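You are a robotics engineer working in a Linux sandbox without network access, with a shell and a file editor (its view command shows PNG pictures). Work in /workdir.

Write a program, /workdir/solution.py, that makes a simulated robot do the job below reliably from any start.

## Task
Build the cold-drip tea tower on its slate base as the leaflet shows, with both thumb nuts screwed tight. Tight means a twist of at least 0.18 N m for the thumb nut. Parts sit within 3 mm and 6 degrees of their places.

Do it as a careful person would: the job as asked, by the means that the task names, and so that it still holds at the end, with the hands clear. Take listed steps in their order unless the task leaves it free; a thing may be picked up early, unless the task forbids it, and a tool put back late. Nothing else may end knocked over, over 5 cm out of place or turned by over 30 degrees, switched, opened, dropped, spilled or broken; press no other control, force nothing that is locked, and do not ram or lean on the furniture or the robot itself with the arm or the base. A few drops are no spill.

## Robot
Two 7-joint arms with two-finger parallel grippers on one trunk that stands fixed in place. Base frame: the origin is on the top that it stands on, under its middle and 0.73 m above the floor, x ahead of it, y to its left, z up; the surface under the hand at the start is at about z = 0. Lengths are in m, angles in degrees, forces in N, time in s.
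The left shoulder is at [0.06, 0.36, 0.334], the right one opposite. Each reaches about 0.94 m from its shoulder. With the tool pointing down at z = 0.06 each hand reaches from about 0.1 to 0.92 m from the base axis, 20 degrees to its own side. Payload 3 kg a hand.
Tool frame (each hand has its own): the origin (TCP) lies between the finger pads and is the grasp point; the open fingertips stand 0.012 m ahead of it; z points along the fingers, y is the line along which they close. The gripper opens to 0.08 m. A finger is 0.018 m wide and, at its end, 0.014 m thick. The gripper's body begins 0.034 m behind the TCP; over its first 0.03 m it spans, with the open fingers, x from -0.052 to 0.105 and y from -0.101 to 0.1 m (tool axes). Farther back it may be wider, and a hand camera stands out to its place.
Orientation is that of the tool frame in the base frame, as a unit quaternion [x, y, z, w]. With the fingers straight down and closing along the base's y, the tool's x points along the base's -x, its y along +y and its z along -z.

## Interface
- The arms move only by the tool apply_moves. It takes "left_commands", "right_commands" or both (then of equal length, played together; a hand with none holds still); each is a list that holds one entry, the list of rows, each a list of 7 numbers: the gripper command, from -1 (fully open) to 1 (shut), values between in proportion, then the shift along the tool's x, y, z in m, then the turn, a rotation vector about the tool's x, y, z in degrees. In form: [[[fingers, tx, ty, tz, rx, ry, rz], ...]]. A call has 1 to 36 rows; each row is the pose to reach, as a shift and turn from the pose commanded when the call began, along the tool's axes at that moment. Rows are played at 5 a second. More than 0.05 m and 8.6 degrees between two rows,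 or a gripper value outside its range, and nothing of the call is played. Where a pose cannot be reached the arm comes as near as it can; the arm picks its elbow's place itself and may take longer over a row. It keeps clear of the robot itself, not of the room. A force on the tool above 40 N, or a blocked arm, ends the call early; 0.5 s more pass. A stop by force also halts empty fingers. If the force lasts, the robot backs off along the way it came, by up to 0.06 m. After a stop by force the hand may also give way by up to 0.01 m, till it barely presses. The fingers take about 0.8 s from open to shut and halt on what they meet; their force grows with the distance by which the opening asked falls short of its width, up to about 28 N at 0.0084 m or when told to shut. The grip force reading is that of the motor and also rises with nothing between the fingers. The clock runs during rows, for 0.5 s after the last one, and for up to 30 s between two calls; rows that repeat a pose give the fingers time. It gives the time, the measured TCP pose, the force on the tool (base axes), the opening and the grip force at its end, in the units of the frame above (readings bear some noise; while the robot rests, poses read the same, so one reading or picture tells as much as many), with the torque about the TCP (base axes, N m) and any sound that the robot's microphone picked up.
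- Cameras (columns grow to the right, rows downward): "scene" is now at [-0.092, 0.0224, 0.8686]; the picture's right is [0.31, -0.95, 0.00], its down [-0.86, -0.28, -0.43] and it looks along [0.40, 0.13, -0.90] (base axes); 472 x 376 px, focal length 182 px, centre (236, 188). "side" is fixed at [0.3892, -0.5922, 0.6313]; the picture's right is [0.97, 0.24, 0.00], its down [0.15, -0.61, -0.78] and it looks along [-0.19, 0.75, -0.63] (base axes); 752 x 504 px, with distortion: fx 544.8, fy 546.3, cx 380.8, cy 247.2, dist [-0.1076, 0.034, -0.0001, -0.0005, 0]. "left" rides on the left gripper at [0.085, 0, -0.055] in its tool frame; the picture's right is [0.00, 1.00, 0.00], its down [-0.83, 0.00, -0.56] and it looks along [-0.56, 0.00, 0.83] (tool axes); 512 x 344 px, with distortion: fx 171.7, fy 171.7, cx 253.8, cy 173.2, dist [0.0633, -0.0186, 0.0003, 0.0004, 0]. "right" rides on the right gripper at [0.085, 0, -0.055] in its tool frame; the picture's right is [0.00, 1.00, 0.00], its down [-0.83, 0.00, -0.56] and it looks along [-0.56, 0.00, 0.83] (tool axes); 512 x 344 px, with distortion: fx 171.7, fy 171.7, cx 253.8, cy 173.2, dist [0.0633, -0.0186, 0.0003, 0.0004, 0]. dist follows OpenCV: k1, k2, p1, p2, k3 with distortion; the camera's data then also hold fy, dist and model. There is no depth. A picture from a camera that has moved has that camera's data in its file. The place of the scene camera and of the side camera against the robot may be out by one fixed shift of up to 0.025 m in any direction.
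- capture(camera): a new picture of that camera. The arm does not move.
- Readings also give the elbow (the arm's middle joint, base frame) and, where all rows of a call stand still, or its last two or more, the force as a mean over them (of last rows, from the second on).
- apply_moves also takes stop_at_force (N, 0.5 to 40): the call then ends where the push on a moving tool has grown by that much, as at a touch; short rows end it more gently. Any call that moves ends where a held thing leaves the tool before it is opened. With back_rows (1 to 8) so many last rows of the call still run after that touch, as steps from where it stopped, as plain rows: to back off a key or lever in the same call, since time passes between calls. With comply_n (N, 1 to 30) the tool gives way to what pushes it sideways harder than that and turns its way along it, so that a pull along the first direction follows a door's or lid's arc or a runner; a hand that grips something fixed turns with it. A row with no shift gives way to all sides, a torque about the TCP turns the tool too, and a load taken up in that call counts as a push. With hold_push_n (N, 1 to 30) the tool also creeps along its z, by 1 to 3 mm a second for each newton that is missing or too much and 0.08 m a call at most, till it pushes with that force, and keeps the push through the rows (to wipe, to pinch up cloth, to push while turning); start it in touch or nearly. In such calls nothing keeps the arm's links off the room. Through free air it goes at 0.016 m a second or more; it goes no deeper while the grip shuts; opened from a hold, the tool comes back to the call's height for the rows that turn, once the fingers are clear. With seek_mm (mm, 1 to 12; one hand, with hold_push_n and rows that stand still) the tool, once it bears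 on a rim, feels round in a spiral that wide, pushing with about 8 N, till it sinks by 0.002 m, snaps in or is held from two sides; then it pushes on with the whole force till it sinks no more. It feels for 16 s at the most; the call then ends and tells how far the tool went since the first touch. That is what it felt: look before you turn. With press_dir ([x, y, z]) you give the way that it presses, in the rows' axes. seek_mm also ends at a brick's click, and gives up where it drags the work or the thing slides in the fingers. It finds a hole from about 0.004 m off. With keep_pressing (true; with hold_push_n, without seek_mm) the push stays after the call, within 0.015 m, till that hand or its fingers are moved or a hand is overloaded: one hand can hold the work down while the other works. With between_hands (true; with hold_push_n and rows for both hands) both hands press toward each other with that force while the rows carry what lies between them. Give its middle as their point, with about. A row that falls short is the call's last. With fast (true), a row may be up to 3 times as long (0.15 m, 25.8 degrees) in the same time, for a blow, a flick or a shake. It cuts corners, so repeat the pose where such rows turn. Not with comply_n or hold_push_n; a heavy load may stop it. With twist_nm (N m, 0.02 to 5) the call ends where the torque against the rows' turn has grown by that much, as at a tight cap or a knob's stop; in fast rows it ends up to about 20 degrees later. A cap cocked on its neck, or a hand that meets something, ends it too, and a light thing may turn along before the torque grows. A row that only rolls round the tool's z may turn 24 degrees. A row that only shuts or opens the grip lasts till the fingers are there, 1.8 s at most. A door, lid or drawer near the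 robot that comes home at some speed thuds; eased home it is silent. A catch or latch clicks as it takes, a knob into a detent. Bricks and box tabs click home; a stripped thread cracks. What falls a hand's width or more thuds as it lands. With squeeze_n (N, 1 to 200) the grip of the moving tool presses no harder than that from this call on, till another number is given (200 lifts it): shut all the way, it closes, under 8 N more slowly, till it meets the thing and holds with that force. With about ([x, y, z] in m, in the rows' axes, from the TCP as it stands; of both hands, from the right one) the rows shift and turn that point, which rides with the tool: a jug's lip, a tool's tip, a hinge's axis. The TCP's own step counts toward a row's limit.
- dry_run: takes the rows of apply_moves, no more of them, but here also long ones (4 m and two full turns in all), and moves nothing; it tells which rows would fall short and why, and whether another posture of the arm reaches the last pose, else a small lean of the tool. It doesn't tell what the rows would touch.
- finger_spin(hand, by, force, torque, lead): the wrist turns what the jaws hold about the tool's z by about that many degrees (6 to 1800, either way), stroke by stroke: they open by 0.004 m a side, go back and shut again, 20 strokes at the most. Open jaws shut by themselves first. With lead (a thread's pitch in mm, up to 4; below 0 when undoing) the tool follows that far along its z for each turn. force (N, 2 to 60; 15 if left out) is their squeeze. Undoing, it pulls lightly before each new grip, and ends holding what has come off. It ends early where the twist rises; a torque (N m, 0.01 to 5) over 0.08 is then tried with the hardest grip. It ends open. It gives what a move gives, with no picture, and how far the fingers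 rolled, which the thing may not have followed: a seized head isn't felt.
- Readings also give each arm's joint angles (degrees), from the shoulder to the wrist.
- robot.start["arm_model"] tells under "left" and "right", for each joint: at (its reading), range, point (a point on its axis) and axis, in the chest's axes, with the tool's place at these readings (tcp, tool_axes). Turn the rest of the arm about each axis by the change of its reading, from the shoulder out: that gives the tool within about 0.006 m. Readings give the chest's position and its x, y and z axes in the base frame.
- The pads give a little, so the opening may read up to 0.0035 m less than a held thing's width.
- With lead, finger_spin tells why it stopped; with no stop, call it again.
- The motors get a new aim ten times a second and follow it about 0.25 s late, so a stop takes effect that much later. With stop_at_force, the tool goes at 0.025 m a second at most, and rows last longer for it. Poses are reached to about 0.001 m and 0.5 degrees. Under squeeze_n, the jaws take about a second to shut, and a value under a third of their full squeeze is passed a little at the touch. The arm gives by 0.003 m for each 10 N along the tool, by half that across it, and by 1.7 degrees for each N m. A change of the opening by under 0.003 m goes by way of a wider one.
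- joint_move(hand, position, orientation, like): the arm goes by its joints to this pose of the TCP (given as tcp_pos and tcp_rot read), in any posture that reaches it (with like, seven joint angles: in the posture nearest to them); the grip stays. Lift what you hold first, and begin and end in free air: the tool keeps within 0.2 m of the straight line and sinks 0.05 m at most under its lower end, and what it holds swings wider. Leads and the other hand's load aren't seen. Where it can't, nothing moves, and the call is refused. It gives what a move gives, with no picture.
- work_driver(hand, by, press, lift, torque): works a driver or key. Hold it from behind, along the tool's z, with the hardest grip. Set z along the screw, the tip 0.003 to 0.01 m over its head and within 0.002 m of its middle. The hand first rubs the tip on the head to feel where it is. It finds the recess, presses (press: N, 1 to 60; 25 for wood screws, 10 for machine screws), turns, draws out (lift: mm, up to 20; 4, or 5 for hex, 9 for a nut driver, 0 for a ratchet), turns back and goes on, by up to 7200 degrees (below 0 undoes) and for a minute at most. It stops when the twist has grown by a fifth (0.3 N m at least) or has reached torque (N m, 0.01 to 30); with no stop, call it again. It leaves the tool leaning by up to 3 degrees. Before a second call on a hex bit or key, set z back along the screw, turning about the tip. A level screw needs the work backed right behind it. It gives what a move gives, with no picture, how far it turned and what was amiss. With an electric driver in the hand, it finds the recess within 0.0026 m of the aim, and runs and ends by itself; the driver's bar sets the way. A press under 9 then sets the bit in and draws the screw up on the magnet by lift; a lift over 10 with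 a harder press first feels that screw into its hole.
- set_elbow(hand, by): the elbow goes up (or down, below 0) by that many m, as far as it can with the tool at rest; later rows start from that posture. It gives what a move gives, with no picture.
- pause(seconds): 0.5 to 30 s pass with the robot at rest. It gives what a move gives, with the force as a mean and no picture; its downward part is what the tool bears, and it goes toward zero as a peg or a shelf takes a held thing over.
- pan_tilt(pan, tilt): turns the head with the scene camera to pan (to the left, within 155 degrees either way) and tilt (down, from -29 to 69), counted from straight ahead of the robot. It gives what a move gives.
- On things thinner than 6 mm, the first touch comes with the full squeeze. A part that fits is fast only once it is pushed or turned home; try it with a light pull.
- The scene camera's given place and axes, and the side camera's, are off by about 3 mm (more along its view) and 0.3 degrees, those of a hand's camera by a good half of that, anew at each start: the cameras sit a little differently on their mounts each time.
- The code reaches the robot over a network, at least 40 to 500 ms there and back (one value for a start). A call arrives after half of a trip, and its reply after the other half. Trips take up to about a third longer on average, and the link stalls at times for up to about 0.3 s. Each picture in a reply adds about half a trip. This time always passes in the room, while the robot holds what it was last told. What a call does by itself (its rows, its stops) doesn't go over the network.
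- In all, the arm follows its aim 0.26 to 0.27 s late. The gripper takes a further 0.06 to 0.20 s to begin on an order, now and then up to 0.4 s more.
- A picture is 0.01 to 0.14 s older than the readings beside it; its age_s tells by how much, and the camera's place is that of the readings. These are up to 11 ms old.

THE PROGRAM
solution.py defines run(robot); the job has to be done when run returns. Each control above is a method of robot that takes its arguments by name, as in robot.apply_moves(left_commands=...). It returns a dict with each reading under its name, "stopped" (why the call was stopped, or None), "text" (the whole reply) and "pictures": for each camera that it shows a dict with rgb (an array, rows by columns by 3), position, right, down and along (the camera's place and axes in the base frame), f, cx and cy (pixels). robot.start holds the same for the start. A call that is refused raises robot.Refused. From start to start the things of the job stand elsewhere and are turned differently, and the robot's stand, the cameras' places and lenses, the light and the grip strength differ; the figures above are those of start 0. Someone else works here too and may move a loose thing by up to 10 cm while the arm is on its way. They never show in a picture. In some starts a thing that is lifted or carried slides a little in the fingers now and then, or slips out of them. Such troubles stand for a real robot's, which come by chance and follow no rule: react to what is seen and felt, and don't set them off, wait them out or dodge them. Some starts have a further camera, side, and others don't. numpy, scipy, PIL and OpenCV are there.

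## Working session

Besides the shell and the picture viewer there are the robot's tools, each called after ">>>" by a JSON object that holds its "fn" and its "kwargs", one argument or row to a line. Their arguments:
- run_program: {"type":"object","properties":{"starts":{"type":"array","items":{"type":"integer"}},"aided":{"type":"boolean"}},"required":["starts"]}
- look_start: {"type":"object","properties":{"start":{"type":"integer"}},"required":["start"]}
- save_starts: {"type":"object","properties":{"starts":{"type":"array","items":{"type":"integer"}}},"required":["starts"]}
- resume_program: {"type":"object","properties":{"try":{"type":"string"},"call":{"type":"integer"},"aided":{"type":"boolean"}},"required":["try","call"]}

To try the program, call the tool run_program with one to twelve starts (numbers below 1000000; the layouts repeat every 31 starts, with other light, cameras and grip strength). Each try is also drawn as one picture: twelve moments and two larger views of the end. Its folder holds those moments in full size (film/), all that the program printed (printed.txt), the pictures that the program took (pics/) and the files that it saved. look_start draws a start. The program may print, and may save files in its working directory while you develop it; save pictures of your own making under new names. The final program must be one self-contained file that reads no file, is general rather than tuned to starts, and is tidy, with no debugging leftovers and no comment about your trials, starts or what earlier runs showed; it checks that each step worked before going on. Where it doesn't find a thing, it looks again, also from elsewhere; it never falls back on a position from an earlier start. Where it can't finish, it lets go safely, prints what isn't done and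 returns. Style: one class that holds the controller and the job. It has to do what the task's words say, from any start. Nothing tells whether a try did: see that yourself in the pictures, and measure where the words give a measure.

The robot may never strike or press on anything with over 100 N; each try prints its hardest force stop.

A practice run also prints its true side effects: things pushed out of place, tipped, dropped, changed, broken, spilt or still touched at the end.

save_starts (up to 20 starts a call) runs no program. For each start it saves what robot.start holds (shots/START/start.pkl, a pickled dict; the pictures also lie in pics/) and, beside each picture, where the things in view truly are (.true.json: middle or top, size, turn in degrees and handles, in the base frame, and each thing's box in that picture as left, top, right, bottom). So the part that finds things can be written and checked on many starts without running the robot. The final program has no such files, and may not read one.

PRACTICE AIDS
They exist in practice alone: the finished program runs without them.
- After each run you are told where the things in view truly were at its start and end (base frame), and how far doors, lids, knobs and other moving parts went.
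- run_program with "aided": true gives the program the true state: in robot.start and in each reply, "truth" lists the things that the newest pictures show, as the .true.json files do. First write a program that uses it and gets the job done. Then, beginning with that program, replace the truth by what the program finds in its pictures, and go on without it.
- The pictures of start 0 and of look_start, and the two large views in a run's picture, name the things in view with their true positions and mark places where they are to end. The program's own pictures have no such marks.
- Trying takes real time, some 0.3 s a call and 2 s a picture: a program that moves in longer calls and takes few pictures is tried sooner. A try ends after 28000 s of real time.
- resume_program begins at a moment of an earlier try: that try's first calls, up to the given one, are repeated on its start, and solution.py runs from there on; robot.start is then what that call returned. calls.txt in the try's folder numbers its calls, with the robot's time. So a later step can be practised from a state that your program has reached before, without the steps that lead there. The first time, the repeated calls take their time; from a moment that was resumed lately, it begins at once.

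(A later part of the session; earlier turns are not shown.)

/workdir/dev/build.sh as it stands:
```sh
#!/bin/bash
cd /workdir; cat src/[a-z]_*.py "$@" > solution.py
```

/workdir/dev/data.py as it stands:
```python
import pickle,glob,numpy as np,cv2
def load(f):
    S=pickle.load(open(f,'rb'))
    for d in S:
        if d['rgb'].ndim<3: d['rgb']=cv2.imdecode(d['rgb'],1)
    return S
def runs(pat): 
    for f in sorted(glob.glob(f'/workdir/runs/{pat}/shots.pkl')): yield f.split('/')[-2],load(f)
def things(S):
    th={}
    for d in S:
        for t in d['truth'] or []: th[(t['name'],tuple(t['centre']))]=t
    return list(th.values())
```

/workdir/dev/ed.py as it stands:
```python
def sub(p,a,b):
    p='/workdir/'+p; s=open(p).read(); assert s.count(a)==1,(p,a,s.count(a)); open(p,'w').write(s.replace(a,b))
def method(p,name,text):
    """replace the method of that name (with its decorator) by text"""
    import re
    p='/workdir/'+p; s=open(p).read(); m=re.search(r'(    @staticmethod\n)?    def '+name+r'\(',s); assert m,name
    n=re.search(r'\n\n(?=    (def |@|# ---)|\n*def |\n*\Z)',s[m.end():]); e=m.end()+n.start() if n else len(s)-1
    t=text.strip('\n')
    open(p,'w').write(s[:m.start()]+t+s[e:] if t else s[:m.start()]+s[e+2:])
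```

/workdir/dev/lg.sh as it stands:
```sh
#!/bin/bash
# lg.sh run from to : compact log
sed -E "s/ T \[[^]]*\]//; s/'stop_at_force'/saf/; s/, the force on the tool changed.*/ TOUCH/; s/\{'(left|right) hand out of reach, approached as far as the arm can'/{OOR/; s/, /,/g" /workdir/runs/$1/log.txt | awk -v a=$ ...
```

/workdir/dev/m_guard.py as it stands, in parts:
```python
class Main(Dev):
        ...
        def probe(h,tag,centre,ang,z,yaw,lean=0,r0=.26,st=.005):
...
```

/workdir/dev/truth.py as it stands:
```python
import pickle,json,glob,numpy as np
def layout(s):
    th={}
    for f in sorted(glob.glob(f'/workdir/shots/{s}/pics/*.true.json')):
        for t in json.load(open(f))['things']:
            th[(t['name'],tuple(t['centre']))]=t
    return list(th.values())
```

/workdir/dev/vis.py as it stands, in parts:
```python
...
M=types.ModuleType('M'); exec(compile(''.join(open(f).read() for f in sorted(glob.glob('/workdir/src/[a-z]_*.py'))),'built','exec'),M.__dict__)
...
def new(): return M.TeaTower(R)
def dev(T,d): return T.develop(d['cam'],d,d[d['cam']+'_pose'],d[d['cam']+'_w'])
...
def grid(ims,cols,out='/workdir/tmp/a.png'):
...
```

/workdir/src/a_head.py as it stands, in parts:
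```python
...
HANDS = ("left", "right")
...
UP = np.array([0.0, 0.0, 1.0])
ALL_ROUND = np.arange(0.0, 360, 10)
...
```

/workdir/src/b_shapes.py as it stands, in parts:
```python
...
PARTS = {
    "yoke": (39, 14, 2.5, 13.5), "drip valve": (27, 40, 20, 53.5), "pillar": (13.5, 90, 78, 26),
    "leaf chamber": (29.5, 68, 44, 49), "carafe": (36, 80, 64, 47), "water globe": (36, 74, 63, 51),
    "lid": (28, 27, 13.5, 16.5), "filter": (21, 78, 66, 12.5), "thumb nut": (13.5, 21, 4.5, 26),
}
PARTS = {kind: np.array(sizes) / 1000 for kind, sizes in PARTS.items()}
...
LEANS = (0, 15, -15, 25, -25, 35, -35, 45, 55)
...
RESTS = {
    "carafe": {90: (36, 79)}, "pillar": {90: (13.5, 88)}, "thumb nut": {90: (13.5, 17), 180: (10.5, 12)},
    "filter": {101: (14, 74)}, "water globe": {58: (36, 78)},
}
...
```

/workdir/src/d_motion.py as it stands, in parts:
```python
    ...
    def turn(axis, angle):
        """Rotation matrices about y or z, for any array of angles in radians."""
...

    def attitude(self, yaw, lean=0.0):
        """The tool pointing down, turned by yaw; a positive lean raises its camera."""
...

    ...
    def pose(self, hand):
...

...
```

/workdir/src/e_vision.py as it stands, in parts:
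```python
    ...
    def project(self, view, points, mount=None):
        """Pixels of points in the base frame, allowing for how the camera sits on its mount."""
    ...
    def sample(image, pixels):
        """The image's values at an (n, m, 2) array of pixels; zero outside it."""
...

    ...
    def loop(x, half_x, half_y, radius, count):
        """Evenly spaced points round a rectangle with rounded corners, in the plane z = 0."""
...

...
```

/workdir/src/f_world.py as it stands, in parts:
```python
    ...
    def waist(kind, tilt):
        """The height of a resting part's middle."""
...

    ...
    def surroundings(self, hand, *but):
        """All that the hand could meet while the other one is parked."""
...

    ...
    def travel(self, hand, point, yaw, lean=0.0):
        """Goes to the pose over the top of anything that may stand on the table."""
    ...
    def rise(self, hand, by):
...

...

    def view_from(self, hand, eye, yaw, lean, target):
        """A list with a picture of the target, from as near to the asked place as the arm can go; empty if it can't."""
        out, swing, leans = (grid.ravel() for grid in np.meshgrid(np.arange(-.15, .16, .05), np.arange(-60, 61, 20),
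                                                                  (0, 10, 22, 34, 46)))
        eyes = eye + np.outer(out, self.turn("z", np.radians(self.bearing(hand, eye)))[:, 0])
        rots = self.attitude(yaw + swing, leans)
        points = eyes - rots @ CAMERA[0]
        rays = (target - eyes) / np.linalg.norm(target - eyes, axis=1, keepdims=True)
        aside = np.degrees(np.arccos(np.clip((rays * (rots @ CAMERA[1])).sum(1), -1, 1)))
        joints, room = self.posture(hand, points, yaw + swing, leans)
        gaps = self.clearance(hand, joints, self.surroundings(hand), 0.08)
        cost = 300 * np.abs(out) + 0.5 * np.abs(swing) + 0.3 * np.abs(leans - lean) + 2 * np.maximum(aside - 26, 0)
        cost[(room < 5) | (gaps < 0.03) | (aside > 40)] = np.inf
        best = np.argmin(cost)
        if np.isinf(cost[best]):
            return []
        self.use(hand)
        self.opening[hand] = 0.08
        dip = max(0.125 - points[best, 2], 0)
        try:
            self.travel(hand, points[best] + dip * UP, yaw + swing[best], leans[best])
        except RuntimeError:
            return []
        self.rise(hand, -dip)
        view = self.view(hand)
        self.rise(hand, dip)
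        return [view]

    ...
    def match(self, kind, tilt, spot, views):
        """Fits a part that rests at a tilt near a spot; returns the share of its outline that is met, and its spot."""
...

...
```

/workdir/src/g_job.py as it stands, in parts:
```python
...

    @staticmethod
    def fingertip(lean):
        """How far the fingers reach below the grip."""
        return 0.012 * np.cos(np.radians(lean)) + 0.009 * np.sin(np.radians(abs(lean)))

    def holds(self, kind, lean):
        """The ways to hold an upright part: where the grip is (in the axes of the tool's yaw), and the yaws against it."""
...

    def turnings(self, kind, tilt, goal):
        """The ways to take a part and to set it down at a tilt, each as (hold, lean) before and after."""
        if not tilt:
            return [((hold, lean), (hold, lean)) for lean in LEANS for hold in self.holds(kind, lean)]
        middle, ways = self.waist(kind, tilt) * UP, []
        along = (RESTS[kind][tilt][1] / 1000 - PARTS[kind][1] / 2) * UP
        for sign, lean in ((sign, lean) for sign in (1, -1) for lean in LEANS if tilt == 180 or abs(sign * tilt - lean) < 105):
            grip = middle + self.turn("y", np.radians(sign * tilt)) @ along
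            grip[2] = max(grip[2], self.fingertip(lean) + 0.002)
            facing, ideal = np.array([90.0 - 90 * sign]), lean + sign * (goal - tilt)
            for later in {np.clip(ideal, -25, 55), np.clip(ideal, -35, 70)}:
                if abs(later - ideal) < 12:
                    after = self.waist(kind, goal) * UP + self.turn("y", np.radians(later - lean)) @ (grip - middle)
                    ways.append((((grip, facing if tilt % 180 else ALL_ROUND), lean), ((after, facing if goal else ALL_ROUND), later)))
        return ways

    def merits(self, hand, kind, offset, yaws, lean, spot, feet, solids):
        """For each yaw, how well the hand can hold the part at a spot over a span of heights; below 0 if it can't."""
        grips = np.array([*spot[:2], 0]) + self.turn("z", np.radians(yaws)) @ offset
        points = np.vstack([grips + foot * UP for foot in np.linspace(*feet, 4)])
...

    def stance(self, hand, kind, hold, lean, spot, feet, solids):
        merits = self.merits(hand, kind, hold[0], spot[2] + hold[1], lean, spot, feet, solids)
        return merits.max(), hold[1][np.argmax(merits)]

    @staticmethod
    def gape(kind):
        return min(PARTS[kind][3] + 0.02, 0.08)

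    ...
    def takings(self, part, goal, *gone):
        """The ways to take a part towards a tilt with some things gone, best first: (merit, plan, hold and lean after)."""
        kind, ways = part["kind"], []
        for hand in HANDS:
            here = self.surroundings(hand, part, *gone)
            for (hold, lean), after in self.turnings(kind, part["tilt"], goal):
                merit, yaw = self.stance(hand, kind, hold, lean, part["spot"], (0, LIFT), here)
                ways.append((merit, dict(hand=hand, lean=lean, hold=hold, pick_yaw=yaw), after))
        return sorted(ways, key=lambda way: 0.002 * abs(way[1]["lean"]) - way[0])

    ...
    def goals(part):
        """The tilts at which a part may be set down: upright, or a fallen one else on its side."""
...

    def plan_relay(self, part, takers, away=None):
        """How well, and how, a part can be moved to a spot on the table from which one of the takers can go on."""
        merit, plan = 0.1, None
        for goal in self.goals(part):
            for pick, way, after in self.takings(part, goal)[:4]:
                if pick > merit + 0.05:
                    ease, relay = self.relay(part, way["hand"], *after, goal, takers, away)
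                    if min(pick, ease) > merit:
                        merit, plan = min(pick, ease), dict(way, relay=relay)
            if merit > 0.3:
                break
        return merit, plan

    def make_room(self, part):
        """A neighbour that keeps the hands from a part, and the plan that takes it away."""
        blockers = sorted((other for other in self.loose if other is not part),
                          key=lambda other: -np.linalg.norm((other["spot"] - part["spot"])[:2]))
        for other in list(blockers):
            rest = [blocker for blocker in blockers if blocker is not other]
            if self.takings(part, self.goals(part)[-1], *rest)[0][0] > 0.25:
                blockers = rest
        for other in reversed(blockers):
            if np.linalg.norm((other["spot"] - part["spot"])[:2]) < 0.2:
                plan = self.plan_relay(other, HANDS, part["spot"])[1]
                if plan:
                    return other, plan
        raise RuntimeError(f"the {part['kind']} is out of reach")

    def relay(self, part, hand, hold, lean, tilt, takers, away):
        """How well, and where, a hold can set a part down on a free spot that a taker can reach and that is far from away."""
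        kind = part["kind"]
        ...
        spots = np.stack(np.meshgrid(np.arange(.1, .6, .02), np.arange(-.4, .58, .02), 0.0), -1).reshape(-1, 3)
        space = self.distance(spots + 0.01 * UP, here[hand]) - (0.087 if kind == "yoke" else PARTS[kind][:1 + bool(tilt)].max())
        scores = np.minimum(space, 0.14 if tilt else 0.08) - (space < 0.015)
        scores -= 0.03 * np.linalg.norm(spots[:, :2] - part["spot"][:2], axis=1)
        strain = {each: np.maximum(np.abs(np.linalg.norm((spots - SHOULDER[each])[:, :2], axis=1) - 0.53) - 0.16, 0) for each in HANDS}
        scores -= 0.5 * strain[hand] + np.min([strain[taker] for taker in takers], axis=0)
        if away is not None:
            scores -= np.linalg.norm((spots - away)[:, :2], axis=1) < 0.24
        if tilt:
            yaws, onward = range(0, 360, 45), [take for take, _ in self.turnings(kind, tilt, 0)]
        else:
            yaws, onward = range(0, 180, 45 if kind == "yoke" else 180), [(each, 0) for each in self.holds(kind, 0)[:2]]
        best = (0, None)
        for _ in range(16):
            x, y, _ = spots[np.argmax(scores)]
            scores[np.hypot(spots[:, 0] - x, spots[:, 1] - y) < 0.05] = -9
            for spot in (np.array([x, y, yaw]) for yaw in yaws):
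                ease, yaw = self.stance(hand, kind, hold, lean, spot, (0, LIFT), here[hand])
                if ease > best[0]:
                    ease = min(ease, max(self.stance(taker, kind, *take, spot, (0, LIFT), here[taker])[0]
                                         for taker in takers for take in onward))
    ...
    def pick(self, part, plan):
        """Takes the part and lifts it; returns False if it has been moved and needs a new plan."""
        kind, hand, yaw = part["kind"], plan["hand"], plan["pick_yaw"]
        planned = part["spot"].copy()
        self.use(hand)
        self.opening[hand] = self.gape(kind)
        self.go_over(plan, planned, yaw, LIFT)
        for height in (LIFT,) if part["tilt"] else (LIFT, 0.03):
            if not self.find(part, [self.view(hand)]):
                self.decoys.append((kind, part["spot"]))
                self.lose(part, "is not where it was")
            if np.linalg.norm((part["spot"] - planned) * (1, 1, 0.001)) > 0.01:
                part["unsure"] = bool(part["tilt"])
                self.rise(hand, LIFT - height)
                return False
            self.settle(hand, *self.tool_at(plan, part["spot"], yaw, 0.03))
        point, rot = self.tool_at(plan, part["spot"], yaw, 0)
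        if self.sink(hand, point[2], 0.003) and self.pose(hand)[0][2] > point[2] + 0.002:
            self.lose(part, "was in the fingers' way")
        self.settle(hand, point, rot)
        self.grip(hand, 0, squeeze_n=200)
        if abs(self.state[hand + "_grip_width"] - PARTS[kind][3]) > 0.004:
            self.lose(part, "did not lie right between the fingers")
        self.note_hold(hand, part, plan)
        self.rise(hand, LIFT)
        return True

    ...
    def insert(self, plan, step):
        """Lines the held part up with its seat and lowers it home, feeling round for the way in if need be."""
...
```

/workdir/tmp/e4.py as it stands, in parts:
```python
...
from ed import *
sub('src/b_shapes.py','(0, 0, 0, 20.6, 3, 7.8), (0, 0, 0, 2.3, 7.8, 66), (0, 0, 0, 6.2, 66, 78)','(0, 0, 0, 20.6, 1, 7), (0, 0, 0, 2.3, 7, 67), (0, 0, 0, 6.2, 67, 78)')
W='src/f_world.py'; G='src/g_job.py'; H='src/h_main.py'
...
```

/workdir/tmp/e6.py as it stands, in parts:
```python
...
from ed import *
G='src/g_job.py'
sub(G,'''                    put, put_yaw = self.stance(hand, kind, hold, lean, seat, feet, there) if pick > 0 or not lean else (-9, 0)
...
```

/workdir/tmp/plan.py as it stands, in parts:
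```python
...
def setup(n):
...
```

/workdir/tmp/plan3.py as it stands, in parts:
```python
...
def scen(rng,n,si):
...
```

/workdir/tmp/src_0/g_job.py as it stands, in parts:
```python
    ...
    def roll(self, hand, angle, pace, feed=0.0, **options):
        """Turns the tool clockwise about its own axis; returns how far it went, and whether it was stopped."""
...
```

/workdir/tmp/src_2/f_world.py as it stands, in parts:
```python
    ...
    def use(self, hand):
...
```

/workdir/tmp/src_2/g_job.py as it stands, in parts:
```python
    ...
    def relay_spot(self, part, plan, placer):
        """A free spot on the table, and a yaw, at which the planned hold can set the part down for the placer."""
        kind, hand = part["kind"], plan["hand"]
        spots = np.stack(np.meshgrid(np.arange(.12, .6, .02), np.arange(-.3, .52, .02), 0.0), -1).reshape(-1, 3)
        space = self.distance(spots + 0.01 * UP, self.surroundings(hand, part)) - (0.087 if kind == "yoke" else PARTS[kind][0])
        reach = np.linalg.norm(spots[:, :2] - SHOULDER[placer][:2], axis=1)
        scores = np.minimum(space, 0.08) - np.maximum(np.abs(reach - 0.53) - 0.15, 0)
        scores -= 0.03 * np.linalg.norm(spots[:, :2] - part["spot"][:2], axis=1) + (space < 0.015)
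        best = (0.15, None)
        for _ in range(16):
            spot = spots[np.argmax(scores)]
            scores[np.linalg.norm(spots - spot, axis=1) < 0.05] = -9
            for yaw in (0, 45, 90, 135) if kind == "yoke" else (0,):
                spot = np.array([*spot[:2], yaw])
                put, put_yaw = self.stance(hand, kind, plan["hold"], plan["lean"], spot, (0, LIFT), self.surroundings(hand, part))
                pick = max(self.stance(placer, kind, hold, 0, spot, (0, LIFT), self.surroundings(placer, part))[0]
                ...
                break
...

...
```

```bash
cd /workdir; cat > dev/m_guard2.py <<'P'
class Main(Dev):
    def main(s):
        for hand in HANDS: s.rise(hand, max(0.36 - s.pose(hand)[0][2], 0))
        s.base=np.array([.3,0,0]); s.leaflet=np.array([.9,0,0]); out=[]; c=np.array([.177,.394,0])
        for h,home,yaw0 in (('left',(.33,.42,.3),10),('right',(.3,.3,.3),10)):
            s.use(h); s.opening[h]=.046; s.travel(h,np.array(home),yaw0,35)
            for lean in (15,25,35,45,55,60):
                for yaw in range(-50,61,10):
                    R=s.attitude(yaw,lean); p,Q=s.pose(h); g=c+s.holds('thumb nut',lean)[0][0]
                    poses=[(g+(.1,0,.2),R)]+[(g+z*UP,R) for z in (.1,.07,.03,0)]
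                    rows=[[-.15,*(Q.T@(a-p)).tolist(),*Rotation.from_matrix(Q.T@b).as_rotvec(degrees=True).tolist()] for a,b in poses]
                    t=s.robot.dry_run(**{h+'_commands':[rows]})['text']
                    out.append((h,lean,yaw,t))
        pickle.dump(out,open('probe.pkl','wb'))
P
dev/build.sh dev/harness.py dev/m_guard2.py
```

```text
(no output)
```

>>> {"fn": "run_program", "kwargs": {
  "starts": [24],
  "aided": true
}}

```text
start 24: the program ran to its end; ended at 49 s after 83 calls; force stops 0; side effects: none; picture: runs/025_start24/film.png
truly, at the start (base frame, m): slate base middle [0.258, 0.078, 0.07], turned -9.0 degrees; carafe middle [0.246, 0.215, 0.04], turned 76.0 degrees; pillar middle [0.49, 0.217, 0.045], turned -15.0 degrees; pillar middle [0.406, 0.14, 0.045], turned 12.0 degrees; yoke middle [0.383, 0.379, 0.007], turned 149.0 degrees; leaf chamber middle [0.063, 0.201, 0.034], turned 127.0 degrees; filter middle [0.448, -0.168, 0.039], turned -145.0 degrees; drip valve middle [0.256, -0.17, 0.02], turned -145.0 degrees; water globe middle [0.402, -0.054, 0.037], turned 6.0 degrees; globe lid middle [0.483, 0.151, 0.014], turned -13.0 degrees; thumb nut middle [0.177, 0.394, 0.011], turned 94.0 degrees; thumb nut middle [0.303, -0.038, 0.011], turned 114.0 degrees; leaflet middle [0.649, 0.063, 0.133], turned -89.0 degrees
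truly, at the end (base frame, m): slate base middle [0.258, 0.078, 0.07], turned -9.0 degrees; carafe middle [0.246, 0.215, 0.04], turned 76.0 degrees; pillar middle [0.49, 0.217, 0.045], turned -15.0 degrees; pillar middle [0.406, 0.14, 0.045], turned 12.0 degrees; yoke middle [0.383, 0.379, 0.007], turned 149.0 degrees; leaf chamber middle [0.063, 0.201, 0.034], turned 127.0 degrees; filter middle [0.448, -0.168, 0.039], turned -145.0 degrees; drip valve middle [0.256, -0.17, 0.02], turned -145.0 degrees; water globe middle [0.402, -0.054, 0.037], turned 6.0 degrees; globe lid middle [0.483, 0.151, 0.014], turned -13.0 degrees; thumb nut middle [0.177, 0.394, 0.011], turned 94.0 degrees; thumb nut middle [0.303, -0.038, 0.011], turned 114.0 degrees; leaflet middle [0.649, 0.063, 0.133], turned -89.0 degrees
EXC RuntimeError('the right hand was held up: stopped in row 13 (right hand): the arm was blocked (hand on something outside); the commanded pose is now the measured one')
built 0 cpu 0
```

```bash
cd /workdir; W=200 dev/lg.sh 025_start24 | grep -v dry_run | tail -8; sed -i 's/s.base=np.array(\[.3,0,0\]); s.leaflet=np.array(\[.9,0,0\])/s.base=np.array([.258,.078,-9]); s.leaflet=np.array([.649,.063,1])/' dev/m_guard2.py; dev/build.sh dev/harness.py dev/m_guard2.py
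```

```text
         ~~~~~~^^
  File "solution.py",line 1589,in main
    s.use(h); s.opening[h]=.046; s.travel(h,np.array(home),yaw0,35)
                                 ~~~~~~~~^^^^^^^^^^^^^^^^^^^^^^^^^^
  File "solution.py",line 749,in travel
    raise RuntimeError(f"the {hand} hand was held up: {stopped}")
RuntimeError: the right hand was held up: stopped in row 13 (right hand): the arm was blocked (hand on something outside); the commanded pose is now the measured one
```

>>> {"fn": "run_program", "kwargs": {
  "starts": [24],
  "aided": true
}}

```text
start 24: the program ran to its end; ended at 71 s after 159 calls; force stops 0; side effects: none; picture: runs/026_start24/film.png
truly, at the start (base frame, m): slate base middle [0.258, 0.078, 0.07], turned -9.0 degrees; carafe middle [0.246, 0.215, 0.04], turned 76.0 degrees; pillar middle [0.49, 0.217, 0.045], turned -15.0 degrees; pillar middle [0.406, 0.14, 0.045], turned 12.0 degrees; yoke middle [0.383, 0.379, 0.007], turned 149.0 degrees; leaf chamber middle [0.063, 0.201, 0.034], turned 127.0 degrees; filter middle [0.448, -0.168, 0.039], turned -145.0 degrees; drip valve middle [0.256, -0.17, 0.02], turned -145.0 degrees; water globe middle [0.402, -0.054, 0.037], turned 6.0 degrees; globe lid middle [0.483, 0.151, 0.014], turned -13.0 degrees; thumb nut middle [0.177, 0.394, 0.011], turned 94.0 degrees; thumb nut middle [0.303, -0.038, 0.011], turned 114.0 degrees; leaflet middle [0.649, 0.063, 0.133], turned -89.0 degrees
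truly, at the end (base frame, m): slate base middle [0.258, 0.078, 0.07], turned -9.0 degrees; carafe middle [0.246, 0.215, 0.04], turned 76.0 degrees; pillar middle [0.49, 0.217, 0.045], turned -15.0 degrees; pillar middle [0.406, 0.14, 0.045], turned 12.0 degrees; yoke middle [0.383, 0.379, 0.007], turned 149.0 degrees; leaf chamber middle [0.063, 0.201, 0.034], turned 127.0 degrees; filter middle [0.448, -0.168, 0.039], turned -145.0 degrees; drip valve middle [0.256, -0.17, 0.02], turned -145.0 degrees; water globe middle [0.402, -0.054, 0.037], turned 6.0 degrees; globe lid middle [0.483, 0.151, 0.014], turned -13.0 degrees; thumb nut middle [0.177, 0.394, 0.011], turned 94.0 degrees; thumb nut middle [0.303, -0.038, 0.011], turned 114.0 degrees
built 0 cpu 1
```

```bash
cd /workdir; cat > tmp/pr.py <<'P'
import sys,re; sys.path[:0]=['dev','tmp']
from vis import *
from plan import setup
out=pickle.load(open('runs/026_start24/probe.pkl','rb'))
print(out[0][3][:600]); print(out[50][3][:600]); 
T=setup(24); part=[p for p in T.loose if abs(p['spot'][1]-.39)<.01 and p['kind']=='thumb nut'][0]; T.loose=[part]
last=None
for h,lean,yaw,t in out:
    if (h,lean)!=last: print(f'\n{h[0]} {lean:3d}',end=' '); last=(h,lean)
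    off,_=T.holds('thumb nut',lean)[0]; m=T.merits(h,'thumb nut',off,np.array([float(yaw)]),lean,part['spot'],(0,.1),T.surroundings(h,part))[0]
    c='B' if 'body' in t else 'L' if 'limit' in t or 'joint' in t else '?' if 'short' in t else '.'
    print(f'{c}{m:5.1f}',end='  ')
P
OMP_NUM_THREADS=1 python3 tmp/pr.py
```

```text
left hand would fall short: row 2, 3, 4, 5 (row 2: the arm would meet the robot's body; short by 0.124 m and 0.0 degrees; no clear posture reaches the last pose from here)
left hand would fall short: row 2, 3, 4, 5 (row 2: the arm would meet the robot's body; short by 0.021 m and 0.0 degrees; no clear posture reaches the last pose from here; it does with the tool turned by [-7.0, 4.0, 12.0] degrees about the base axes)

l  15 B-11.5  B-11.5  B-11.5  B-11.5  L-11.5  L-11.5  B-11.5  B-11.5  B-11.5  L-11.5  B-11.5  L-11.5  
l  25 B-11.5  B-11.5  L-11.5  B-11.5  L-11.5  B-11.5  B-11.5  B-11.5  L-11.5  L-11.5  B-11.5  B-11.5  
l  35 B-11.5  L-11.5  L-11.5  L-11.5  B-11.5  B -2.3  B -2.4  B -2.4  B -2.4  B -2.2  L-11.5  L-11.5  
l  45 B -2.1  L -1.0  L -0.7  L -0.9  L -1.0  B -1.1  B -1.2  B -1.2  B -1.1  L -1.0  B -0.9  B -0.8  
l  55 B -1.6  B -0.5  B -0.3  B -0.0  B  0.2  .  0.2  .  0.2  .  0.2  .  0.2  .  0.2  B  0.1  B -0.2  
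l  60 B -1.5  B -0.5  B -0.3  B -0.0  B  0.3  .  0.3  .  0.3  .  0.3  .  0.3  .  0.3  B  0.1  B -0.2  
r  15 ? -3.5  ? -3.6  ? -4.2  ? -4.7  ? -5.1  ? -5.6  ? -6.1  ? -6.5  ? -6.7  ?-11.5  ?-11.5  ?-11.5  
r  25 ? -3.0  ? -3.2  ? -3.7  ? -4.1  ? -4.4  ? -4.6  ? -4.9  ?-11.5  ?-11.5  ?-11.5  ?-11.5  ?-11.5  
r  35 B -2.5  B -2.5  B -2.6  B -2.6  ? -2.6  ? -2.5  ?-11.5  ?-11.5  ?-11.5  ?-11.5  ?-11.5  ?-11.5  
r  45 B -2.1  B -1.2  B -0.9  B -0.9  ? -1.0  ?-11.5  ?-11.5  ?-11.5  ?-11.5  ?-11.5  ?-11.5  ?-11.5  
r  55 ? -1.6  B -0.5  B -0.3  B -0.0  ? -0.5  ?-11.5  ?-11.5  ?-11.5  ?-11.5  ?-11.5  ?-11.5  ?-11.5  
r  60 B -1.5  B -0.5  B -0.3  B -0.0  ?-11.5  ?-11.5  ?-11.5  ?-11.5  ?-11.5  ?-11.5  ?-11.5  ?-11.5  
```

```bash
cd /workdir; cat > tmp/e7.py <<'P'
import sys; sys.path.insert(0,'dev')
from ed import *
G='src/g_job.py'
method(G,'stance','''
    def stance(self, hand, kind, hold, lean, spot, feet, solids):
        """The merit of the hold's best yaw, and that yaw; one amid other good ones is preferred."""
        merits = self.merits(hand, kind, hold[0], spot[2] + hold[1], lean, spot, feet, solids)
        best = np.argmax(merits + 0.03 * sum(np.roll(np.clip(merits, -1, 1), by) for by in (-2, -1, 1, 2)))
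        return merits[best], hold[1][best]
''')
sub('src/b_shapes.py','45, 55)\nLIFT','45, 55, 60)\nLIFT')
P
python3 tmp/e7.py
export OMP_NUM_THREADS=1; (timeout 560 python3 tmp/plan2.py 1 0 1 2 3 4 5 6 7 > tmp/p1.txt 2>&1 &  timeout 560 python3 tmp/plan.py $(seq 0 30) > tmp/p2.txt 2>&1; wait); grep FAIL tmp/p1.txt; cat tmp/p2.txt
```

```text
0 carafe 90 [  0.36   0.43 184.26]: <yoke>r 0(1.0)>0 0; <leaf chamber>l 55(1.0)>55 0; FAIL 8s
0 pillar 90 [  0.52   0.19 279.61]: <water globe>l 0(1.0)>0 0; <yoke>r 0(1.0)>0 0; FAIL 9s
0 thumb nut 180 [  0.15   0.2  165.36]: FAIL 8s
1 pillar 90 [  0.19  -0.3  232.46]: <thumb nut>l 0(1.0)>0 0; <drip valve>l 0(1.0)>0 0; FAIL 7s
1 filter 101 [  0.04   0.2  173.6 ]: FAIL 1s
2 pillar 90 [  0.27   0.33 237.73]: <leaf chamber>r 0(1.0)>0 0; <pillar>r 0(1.1)>0 0; FAIL 7s
3 pillar 90 [  0.09  -0.05 227.94]: <filter>l 0(1.0)>0 0; FAIL 4s
4 pillar 90 [ 0.19  0.23 46.32]: <leaf chamber>r -15(1.0)>-15 0; FAIL 5s
5 pillar 90 [  0.22   0.38 214.92]: <thumb nut>l 25(1.0)>25 0; FAIL 5s
7 carafe 90 [  0.14  -0.03 129.52]: <filter>l 0(1.1)>0 0; <thumb nut>r 0(1.0)>0 0; <pillar>r 0(1.0)>0 0; FAIL 10s
7 pillar 90 [  0.06   0.14 181.37]: <thumb nut>r 0(1.1)>0 0; FAIL 4s
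0 cara:l-15 pill:r pill:r yoke:r nut:r(0.9) nut:l cham:l60>r filt:r15 valv:r glob:r lid:r 4s
1 cara:r-15 pill:r pill:l15[0.9] yoke:l45>r nut:r-15 nut:l15[1.0] cham:r filt:r-15 valv:l[0.9] glob:l lid:r 7s
2 cara:l60>l pill:r pill:r25 yoke:r nut:r nut:r cham:r filt:l valv:r glob:l lid:l 6s
3 cara:l35>r pill:r pill:r yoke:l15 nut:l nut:r cham:r filt:r valv:r glob:r lid:l 5s
4 cara:r pill:l pill:r15 yoke:r nut:l nut:r15(0.9) cham:r15 filt:l valv:l glob:l lid:l 4s
5 cara:l35>r pill:r35 pill:r yoke:r nut:l25 nut:r cham:l15 filt:r(0.9) valv:r(0.9) glob:r lid:r 7s
6 cara:r pill:r pill:l yoke:r nut:l nut:l-25 cham:r-15 filt:l valv:r15 glob:l lid:l(0.8) 3s
7 cara:l pill:r pill:l yoke:r nut:r nut:l15 cham:l60(0.9)>l filt:l valv:l glob:l lid:l-25 5s
8 cara:r pill:l pill:r(1.0) yoke:r nut:r(0.9) nut:r-15(0.4) cham:r filt:r valv:l glob:r lid:l 4s
9 cara:r-15 pill:r pill:l15 yoke:l nut:r25(0.7) nut:l cham:r filt:r valv:l glob:l lid:l 5s
10 cara:l60>r pill:l pill:r25 yoke:r nut:r nut:r cham:l45(0.6)>r filt:l15 valv:r glob:l lid:l 6s
11 cara:l pill:l pill:r15 yoke:l nut:l nut:l cham:r15 filt:l valv:l glob:l lid:r15 3s
12 cara:r pill:l pill:l-15 yoke:r nut:r15(0.6) nut:r cham:r filt:r valv:l glob:r lid:l 4s
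13 cara:r-15 pill:r15 pill:r yoke:l25 nut:l45(1.0)>r nut:l15 cham:l35 filt:r valv:r glob:r lid:l15 6s
14 cara:l55>r pill:r pill:r25 yoke:r nut:r nut:r15 cham:r filt:l15 valv:r-15 glob:r lid:r 5s
15 cara:r pill:r pill:r15 yoke:l nut:r nut:l45>r cham:l55>r filt:r-25(1.0) valv:r glob:l lid:r 7s
16 cara:r-25[1.0] pill:r pill:r yoke:l nut:r nut:l cham:r filt:l valv:l glob:r lid:l 3s
17 cara:r pill:r15 pill:r yoke:l[1.0] nut:l15 nut:r cham:l55>r filt:r valv:l15 glob:l lid:l 5s
18 cara:r pill:r15 pill:r yoke:l nut:r nut:l25 cham:l55>r filt:l valv:r glob:l lid:r 5s
19 cara:r pill:r-15 pill:r15 yoke:l nut:r nut:r15 cham:l35 filt:l valv:l glob:r lid:r15 4s
20 cara:r pill:r pill:l60>r yoke:l[0.9] nut:r(0.6) nut:r cham:r-15 filt:l15 valv:l15 glob:r lid:r 6s
21 cara:r pill:l15 pill:r yoke:r nut:l nut:r15 cham:r filt:l valv:l60(0.5)>l glob:l lid:l 4s
22 cara:l45>r pill:r15 pill:r yoke:r nut:l55(0.8)>r nut:l15 cham:l60>r filt:l15[0.9] valv:r glob:r(0.9) lid:l15 9s
23 cara:r-25[1.0] pill:l pill:r yoke:r nut:r15 nut:r cham:r15 filt:l-15 valv:l glob:l lid:r 3s
24 cara:r pill:r pill:r yoke:r nut:l25(1.0) nut:l60(0.3)>r cham:r-15 filt:r valv:l[0.9] glob:r lid:l 5s
25 cara:r pill:r(0.8) pill:l yoke:r nut:r nut:l55(0.8)>l cham:l15 filt:r valv:l glob:l lid:l 4s
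26 cara:r pill:l60(0.7)>r pill:r yoke:l nut:r-25(0.9) nut:l-15(0.9) cham:r filt:r valv:l glob:r lid:r 7s
27 cara:l45>r pill:r pill:l55>r-25 yoke:l35 nut:l25 nut:r cham:l35 filt:r15 valv:r(0.9) glob:r15 lid:r15 11s
28 carafe:ABSENT pill:r pill:r yoke:l[0.9] nut:r nut:l cham:l15 filt:r15 valv:r glob:r lid:r 3s
29 cara:r-25(1.0)[1.0] pill:r pill:r yoke:r nut:l15 nut:r cham:r filt:r valv:l-15 glob:l lid:r 4s
30 cara:r-15 pill:r15 pill:r yoke:r nut:r-25(0.6) nut:l cham:l45>r filt:r valv:l15 glob:r lid:r 6s
```

```bash
cd /workdir; cat > tmp/plan6.py <<'P'
import sys; sys.path[:0]=['dev','tmp']
from vis import *
from plan3 import scen
rng=np.random.default_rng(1)
for n in range(6):
  for si in (0,1,4,7):
    T,part=scen(rng,n,si)
    if (n,si) not in ((0,0),(0,4),(1,1),(3,1),(5,1)): continue
    print(n,part)
    for _ in range(3):
        for g in T.goals(part):
            tk=T.takings(part,g)[:3]
            print('  goal',g,[(round(float(m),2),w['hand'],w['lean']) for m,w,a in tk], [round(float(T.relay(part,w['hand'],*a,g,M.HANDS,None)[0]),2) for m,w,a in tk if m>.1])
        try: q,p=T.make_room(part); print('  move',q['kind'],q['spot'],p['relay']['spot']); q.update(spot=p['relay']['spot'])
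        except RuntimeError: break
P
OMP_NUM_THREADS=1 python3 tmp/plan6.py
```

```text
0 {'kind': 'carafe', 'spot': array([  0.36,   0.43, 184.26]), 'tilt': 90, 'unsure': False}
  goal 0 [(-2.82, 'right', -35), (-4.37, 'right', 45), (-4.48, 'right', -25)] []
  goal 90 [(-2.82, 'right', -35), (-2.82, 'right', -35), (-2.82, 'right', 35)] []
  move yoke [ 0.41  0.31 -3.  ] [ 0.58 -0.3   0.  ]
  goal 0 [(-2.82, 'right', -35), (-4.37, 'right', 45), (-4.48, 'right', -25)] []
  goal 90 [(-2.82, 'right', -35), (-2.82, 'right', -35), (-2.82, 'right', 35)] []
  move leaf chamber [0.21 0.35 0.  ] [0.58 0.54 0.  ]
  goal 0 [(-2.82, 'right', -35), (-4.37, 'right', 45), (-4.48, 'right', -25)] []
  goal 90 [(-2.82, 'right', -35), (-2.82, 'right', -35), (-2.82, 'right', 35)] []
0 {'kind': 'thumb nut', 'spot': array([  0.15,   0.2 , 165.36]), 'tilt': 180, 'unsure': False}
  goal 0 [] []
  goal 90 [(0.84, 'right', -15), (-0.17, 'left', 45), (-0.41, 'right', -25)] [0.0]
1 {'kind': 'pillar', 'spot': array([  0.19,  -0.3 , 232.46]), 'tilt': 90, 'unsure': False}
  goal 0 [(-6.08, 'left', -25), (-6.08, 'left', -25), (-6.82, 'left', -15)] []
  goal 90 [(-4.39, 'left', 0), (-4.39, 'left', 0), (-5.9, 'left', 25)] []
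  move thumb nut [ 0.12 -0.18  0.  ] [ 0.14 -0.06  0.  ]
  goal 0 [(-6.08, 'left', -25), (-6.08, 'left', -25), (-6.82, 'left', -15)] []
  goal 90 [(-4.39, 'left', 0), (-4.39, 'left', 0), (-5.9, 'left', 25)] []
  move drip valve [ 0.23 -0.16 -0.  ] [0.44 0.44 0.  ]
  goal 0 [(-6.08, 'left', -25), (-6.08, 'left', -25), (-6.82, 'left', -15)] []
  goal 90 [(-4.39, 'left', 0), (-4.39, 'left', 0), (-5.9, 'left', 25)] []
3 {'kind': 'pillar', 'spot': array([  0.09,  -0.05, 227.94]), 'tilt': 90, 'unsure': False}
  goal 0 [(-1.28, 'right', 55), (-1.28, 'right', 55), (-1.28, 'left', 55)] []
  goal 90 [(-1.28, 'right', 55), (-1.28, 'left', 55), (-1.6, 'left', 60)] []
  move filter [ 0.28 -0.05 -0.  ] [ 0.26 -0.3   0.  ]
  goal 0 [(-1.28, 'right', 55), (-1.28, 'right', 55), (-1.28, 'left', 55)] []
  goal 90 [(-1.28, 'right', 55), (-1.28, 'left', 55), (-1.6, 'left', 60)] []
5 {'kind': 'pillar', 'spot': array([  0.22,   0.38, 214.92]), 'tilt': 90, 'unsure': False}
  goal 0 [(-4.3, 'right', -15), (-4.43, 'right', -25), (-4.43, 'right', -25)] []
  goal 90 [(-3.82, 'right', 0), (-3.82, 'right', 0), (-4.3, 'right', 15)] []
  move thumb nut [ 0.33  0.43 -0.  ] [0.44 0.48 0.  ]
  goal 0 [(-4.3, 'right', -15), (-4.43, 'right', -25), (-4.43, 'right', -25)] []
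  goal 90 [(-3.82, 'right', 0), (-3.82, 'right', 0), (-4.3, 'right', 15)] []
```

```bash
cd /workdir; cat > tmp/e8.py <<'P'
import sys; sys.path.insert(0,'dev')
from ed import *
G='src/g_job.py'
method(G,'turnings','''
    def turnings(self, kind, tilt, goal):
        """The ways to take a part and to set it down at a tilt, each as (hold, lean) before and after."""
        if not tilt:
            return [((hold, lean), (hold, lean)) for lean in LEANS for hold in self.holds(kind, lean)]
        middle, ways = self.waist(kind, tilt) * UP, []
        along = (RESTS[kind][tilt][1] / 1000 - PARTS[kind][1] / 2) * UP
        for sign, lean in ((sign, lean) for sign in (1, -1) for lean in LEANS if tilt == 180 or abs(sign * tilt - lean) < 105):
            grip = middle + self.turn("y", np.radians(sign * tilt)) @ along
            grip[2] = max(grip[2], self.fingertip(lean) + 0.002)
            # Both ends of a pillar are alike.
            facing = np.array([0.0, 180] if kind == "pillar" else [90.0 - 90 * sign])
            ideal = lean + sign * (goal - tilt)
            later = np.clip(ideal, *((-25, 55) if kind == "thumb nut" else (-35, 70)))
            if abs(later - ideal) < 12:
                after = self.waist(kind, goal) * UP + self.turn("y", np.radians(later - lean)) @ (grip - middle)
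                ways.append((((grip, facing if tilt % 180 else ALL_ROUND), lean), ((after, facing if goal % 180 else ALL_ROUND), later)))
        return ways
''')
method(G,'goals','''
    @staticmethod
    def goals(kind, tilt):
        """The tilts at which a part may be set down, best first: nearer to upright by one turn of the hand, or as it is."""
        return (0,) if not tilt else (min(RESTS[kind]) if tilt == 180 else 0, tilt)
''')
sub(G,'for goal in self.goals(part):','for goal in self.goals(part["kind"], part["tilt"]):')
method(G,'make_room','''
    def make_room(self, part):
        """A neighbour that keeps the hands from a part, and the plan that takes it away."""
        others = sorted((other for other in self.loose if other is not part),
                        key=lambda other: -np.linalg.norm((other["spot"] - part["spot"])[:2]))
        enough = min(self.takings(part, part["tilt"], *others)[0][0], 0.3)
        blockers = others if enough > 0.15 else []
        for other in list(blockers):
            rest = [blocker for blocker in blockers if blocker is not other]
            if self.takings(part, part["tilt"], *rest)[0][0] >= enough:
                blockers = rest
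        for other in reversed(blockers):
            plan = self.plan_relay(other, HANDS, part["spot"])[1]
            if plan:
                return other, plan
        raise RuntimeError(f"the {part['kind']} is out of reach")
''')
sub(G,'''        if tilt:
            yaws, onward = range(0, 360, 45), [take for take, _ in self.turnings(kind, tilt, 0)]
        else:
            yaws, onward = range(0, 180, 45 if kind == "yoke" else 180), [(each, 0) for each in self.holds(kind, 0)[:2]]
''','''        yaws = range(0, 360 if tilt % 180 else 180 if kind == "yoke" else 1, 45)
        onward = [take for take, _ in self.turnings(kind, tilt, self.goals(kind, tilt)[0]) if tilt or not take[1]][:4 if tilt else 2]
''')
P
python3 tmp/e8.py
export OMP_NUM_THREADS=1; (timeout 570 python3 tmp/plan2.py 1 $(seq 0 15) > tmp/p1.txt 2>&1 &  timeout 570 python3 tmp/plan2.py 2 $(seq 16 30) > tmp/p2.txt 2>&1; wait); cat tmp/p1.txt tmp/p2.txt | grep -E "FAIL|pillar 90|Error|line" | cut -c1-170; cat tmp/p1.txt tmp/p2.txt | wc -l
```

```text
0 carafe 90 [  0.36   0.43 184.26]: FAIL 0s
0 pillar 90 [  0.52   0.19 279.61]: FAIL 1s
1 pillar 90 [  0.19  -0.3  232.46]: l -15(0.4)>70 0;  0s
1 filter 101 [  0.04   0.2  173.6 ]: FAIL 0s
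2 pillar 90 [  0.27   0.33 237.73]: <leaf chamber>r 0(1.0)>0 0; l 45(1.0)>-35 0;  4s
3 pillar 90 [  0.09  -0.05 227.94]: FAIL 1s
4 pillar 90 [ 0.19  0.23 46.32]: FAIL 0s
5 pillar 90 [  0.22   0.38 214.92]: l 35(0.4)>35 90; l -15(1.0)>70 0;  2s
6 pillar 90 [ 0.21 -0.15 44.81]: l 0(1.1)>0 90; l -15(1.0)>70 0;  1s
7 carafe 90 [  0.14  -0.03 129.52]: FAIL 1s
7 pillar 90 [  0.06   0.14 181.37]: r 45(1.0)>-35 0;  0s
8 pillar 90 [  0.47   0.07 285.  ]: l -15(0.6)>70 0;  0s
8 thumb nut 90 [  0.2    0.33 103.54]: FAIL 0s
9 carafe 90 [  0.22   0.25 220.17]: FAIL 0s
9 pillar 90 [  0.1   -0.25 205.4 ]: l -15(0.8)>70 0;  0s
10 pillar 90 [  0.22  -0.11 234.24]: <pillar>l 0(1.1)>0 0; l 0(1.0)>0 90; l -15(1.0)>70 0;  5s
11 pillar 90 [ 0.48 -0.17 33.48]: l -15(0.8)>70 0;  0s
12 carafe 90 [  0.09   0.17 167.74]: FAIL 0s
12 pillar 90 [  0.34  -0.22 290.67]: <lid>l 0(1.0)>0 0; l -25(0.8)>65 0;  3s
13 carafe 90 [  0.35   0.35 200.67]: FAIL 1s
13 pillar 90 [  0.46   0.17 143.74]: <filter>r 0(1.1)>0 0; r -15(0.8)>70 0;  4s
14 pillar 90 [  0.15  -0.16 289.96]: l -15(0.4)>70 0;  0s
15 pillar 90 [  0.39  -0.27 280.29]: r 45(1.0)>-35 0;  0s
15 filter 101 [  0.18   0.32 179.45]: FAIL 0s
16 pillar 90 [  0.47   0.2  122.05]: FAIL 1s
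17 pillar 90 [ 0.09  0.13 35.79]: FAIL 0s
18 pillar 90 [ 0.32  0.3  17.64]: l -15(1.0)>70 0;  1s
19 pillar 90 [ 0.21  0.3  23.05]: l 45(0.9)>-35 0;  0s
20 carafe 90 [  0.09   0.17 138.83]: FAIL 1s
20 pillar 90 [  0.25  -0.05 285.28]: l -15(1.0)>70 0;  0s
21 pillar 90 [  0.5   -0.39 294.58]: r -15(1.0)>70 0;  0s
22 pillar 90 [ 0.31  0.4  96.39]: l 45(1.0)>-35 0;  0s
22 filter 101 [  0.15  -0.24 177.54]: FAIL 1s
23 carafe 90 [ 0.16  0.27 40.24]: FAIL 1s
23 pillar 90 [  0.49  -0.24 326.95]: l -15(0.4)>70 0;  0s
23 filter 101 [  0.21  -0.3  127.82]: FAIL 0s
24 carafe 90 [  0.21   0.27 124.3 ]: FAIL 0s
24 pillar 90 [  0.46   0.26 155.76]: r -15(0.9)>70 0;  0s
24 thumb nut 180 [ 0.17  0.38 88.4 ]: FAIL 3s
25 pillar 90 [ 0.13  0.2  87.68]: r 0(1.0)>0 90; r -15(1.0)>70 0;  1s
25 filter 101 [  0.37  -0.05 222.37]: FAIL 0s
26 carafe 90 [ 0.48  0.17 64.49]: FAIL 0s
26 pillar 90 [  0.38  -0.15 150.87]: r -15(1.0)>70 0;  0s
26 thumb nut 180 [  0.17   0.36 116.37]: FAIL 3s
26 filter 101 [  0.16   0.22 108.17]: FAIL 0s
27 pillar 90 [ 0.22  0.46 79.79]: <leaf chamber>l 15(1.0)>15 0; l 45(1.0)>-35 0;  4s
28 pillar 90 [  0.33   0.37 166.51]: l -15(1.0)>70 0;  0s
28 thumb nut 90 [  0.43   0.2  247.2 ]: FAIL 0s
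28 filter 101 [  0.08   0.09 217.42]: FAIL 1s
29 carafe 90 [  0.21   0.26 237.29]: FAIL 1s
29 pillar 90 [  0.42  -0.28 259.62]: r -15(1.0)>70 0;  0s
29 filter 101 [  0.12  -0.   238.39]: FAIL 0s
30 pillar 90 [ 0.33  0.22 46.62]: r -15(1.0)>70 0;  0s
30 thumb nut 90 [  0.05   0.24 223.05]: FAIL 0s
30 filter 101 [  0.49   0.09 257.72]: FAIL 0s
123
```

```bash
cd /workdir; cat > tmp/e9.py <<'P'
import sys; sys.path.insert(0,'dev')
from ed import *
G='src/g_job.py'
sub(G,'''            if abs(later - ideal) < 12:
                after = self.waist(kind, goal) * UP + self.turn("y", np.radians(later - lean)) @ (grip - middle)
                ways.append((((grip, facing if tilt % 180 else ALL_ROUND), lean), ((after, facing if goal % 180 else ALL_ROUND), later)))
''','''            after = self.waist(kind, goal) * UP + self.turn("y", np.radians(later - lean)) @ (grip - middle)
            # A slim part that is only moved may be taken askew.
            for skew in (0, 25, -25, 45, -45) if goal == tilt < 180 and PARTS[kind][3] < 0.03 else (0,) * (abs(later - ideal) < 12):
                hold = self.turn("z", np.radians(-skew)) @ grip, facing + skew if tilt % 180 else ALL_ROUND
                ways.append(((hold, lean), ((after, facing if goal % 180 else ALL_ROUND), later)))
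''')
sub(G,'else (0,) * (abs(later - ideal) < 12):','else (0,):')
sub(G,'''            after = self.waist(kind, goal) * UP + self.turn("y", np.radians(later - lean)) @ (grip - middle)
            # A slim''','''            if abs(later - ideal) > 11.5:
                continue
            after = self.waist(kind, goal) * UP + self.turn("y", np.radians(later - lean)) @ (grip - middle)
            # A slim''')
sub(G,'key=lambda way: 0.002 * abs(way[1]["lean"]) - way[0])','key=lambda way: 0.002 * abs(way[1]["lean"]) + 5 * abs(way[1]["hold"][0][1]) - way[0])')
sub(G,'PARTS[kind][3]) > 0.004:\n            self.lose','PARTS[kind][3]) > (0.008 if part["tilt"] else 0.004):\n            self.lose')
P
python3 tmp/e9.py
export OMP_NUM_THREADS=1; (timeout 570 python3 tmp/plan2.py 1 $(seq 0 15) > tmp/p1.txt 2>&1 &  timeout 570 python3 tmp/plan2.py 2 $(seq 16 30) > tmp/p2.txt 2>&1; wait); cat tmp/p1.txt tmp/p2.txt | grep -E "FAIL|Error|line" | cut -c1-170; cat tmp/p1.txt tmp/p2.txt | wc -l
```

```text
0 carafe 90 [  0.36   0.43 184.26]: FAIL 0s
7 carafe 90 [  0.14  -0.03 129.52]: FAIL 0s
8 thumb nut 90 [  0.2    0.33 103.54]: FAIL 1s
9 carafe 90 [  0.22   0.25 220.17]: FAIL 0s
12 carafe 90 [  0.09   0.17 167.74]: FAIL 0s
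13 carafe 90 [  0.35   0.35 200.67]: FAIL 1s
15 filter 101 [  0.18   0.32 179.45]: FAIL 2s
20 carafe 90 [  0.09   0.17 138.83]: FAIL 0s
22 filter 101 [  0.15  -0.24 177.54]: FAIL 1s
23 carafe 90 [ 0.16  0.27 40.24]: FAIL 0s
23 filter 101 [  0.21  -0.3  127.82]: FAIL 1s
24 carafe 90 [  0.21   0.27 124.3 ]: FAIL 0s
24 thumb nut 180 [ 0.17  0.38 88.4 ]: FAIL 3s
26 carafe 90 [ 0.48  0.17 64.49]: FAIL 0s
26 thumb nut 180 [  0.17   0.36 116.37]: FAIL 4s
26 filter 101 [  0.16   0.22 108.17]: FAIL 3s
28 filter 101 [  0.08   0.09 217.42]: FAIL 2s
29 carafe 90 [  0.21   0.26 237.29]: FAIL 1s
30 thumb nut 90 [  0.05   0.24 223.05]: FAIL 2s
123
```

```bash
cd /workdir; cat > tmp/nut1.py <<'P'
import sys; sys.path[:0]=['dev','tmp']
from vis import *
ims=[]
def lum(T,v,c,r,z):
    pts=T.loop(0,0,0,r,16)+(c[0],c[1],z); return T.sample(v['rgb'],T.project(v,pts[None]))[0].mean()
for pat in sys.argv[1:]:
  for run,S in runs(pat):
    T=new(); n=0
    for d in S:
        if d['tag'] not in('pick','view_from') : continue
        for t in d['truth'] or []:
            c=np.array(t['centre'])
            if t['name']!='thumb nut' or c[2]>.02: continue
            ray=c-d['position']; dist=np.linalg.norm(ray)
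            if dist>.22 or ray@d['along']/dist<.85 or -ray[2]/dist<.75: continue
            T.mount=d['belief']['mount']; v=dev(T,d)
            if T.sample(v['free'],T.project(v,c[None,None]))[0,0]<.9: continue
            met,sp=T.match('thumb nut',0,(c[0],c[1],0),[v])
            h=lum(T,v,sp,.003,.021)/lum(T,v,sp,.0072,.021); n+=1
            if n>4 and t['tilt']<3: continue
            print(run,t['tilt'],'%.2f met %.2f hole %.2f'%(dist,met,h))
            px=T.project(v,c[None])[0]; sc=150/(172*.045/dist); A=np.array([[-sc,0,75+sc*px[0]],[0,-sc,75+sc*px[1]]])
            im=cv2.warpAffine(d['rgb'][:,:,::-1].copy(),A,(150,150),flags=cv2.INTER_CUBIC); cv2.putText(im,f"{t['tilt']} {h:.2f}",(3,14),0,.5,(0,255,255),1); ims.append(im)
grid(ims[:60],10)
P
OMP_NUM_THREADS=1 python3 tmp/nut1.py '024_*' '021_start[0-9]' > tmp/o.txt; wc -l tmp/o.txt
```

```text
37 tmp/o.txt
```

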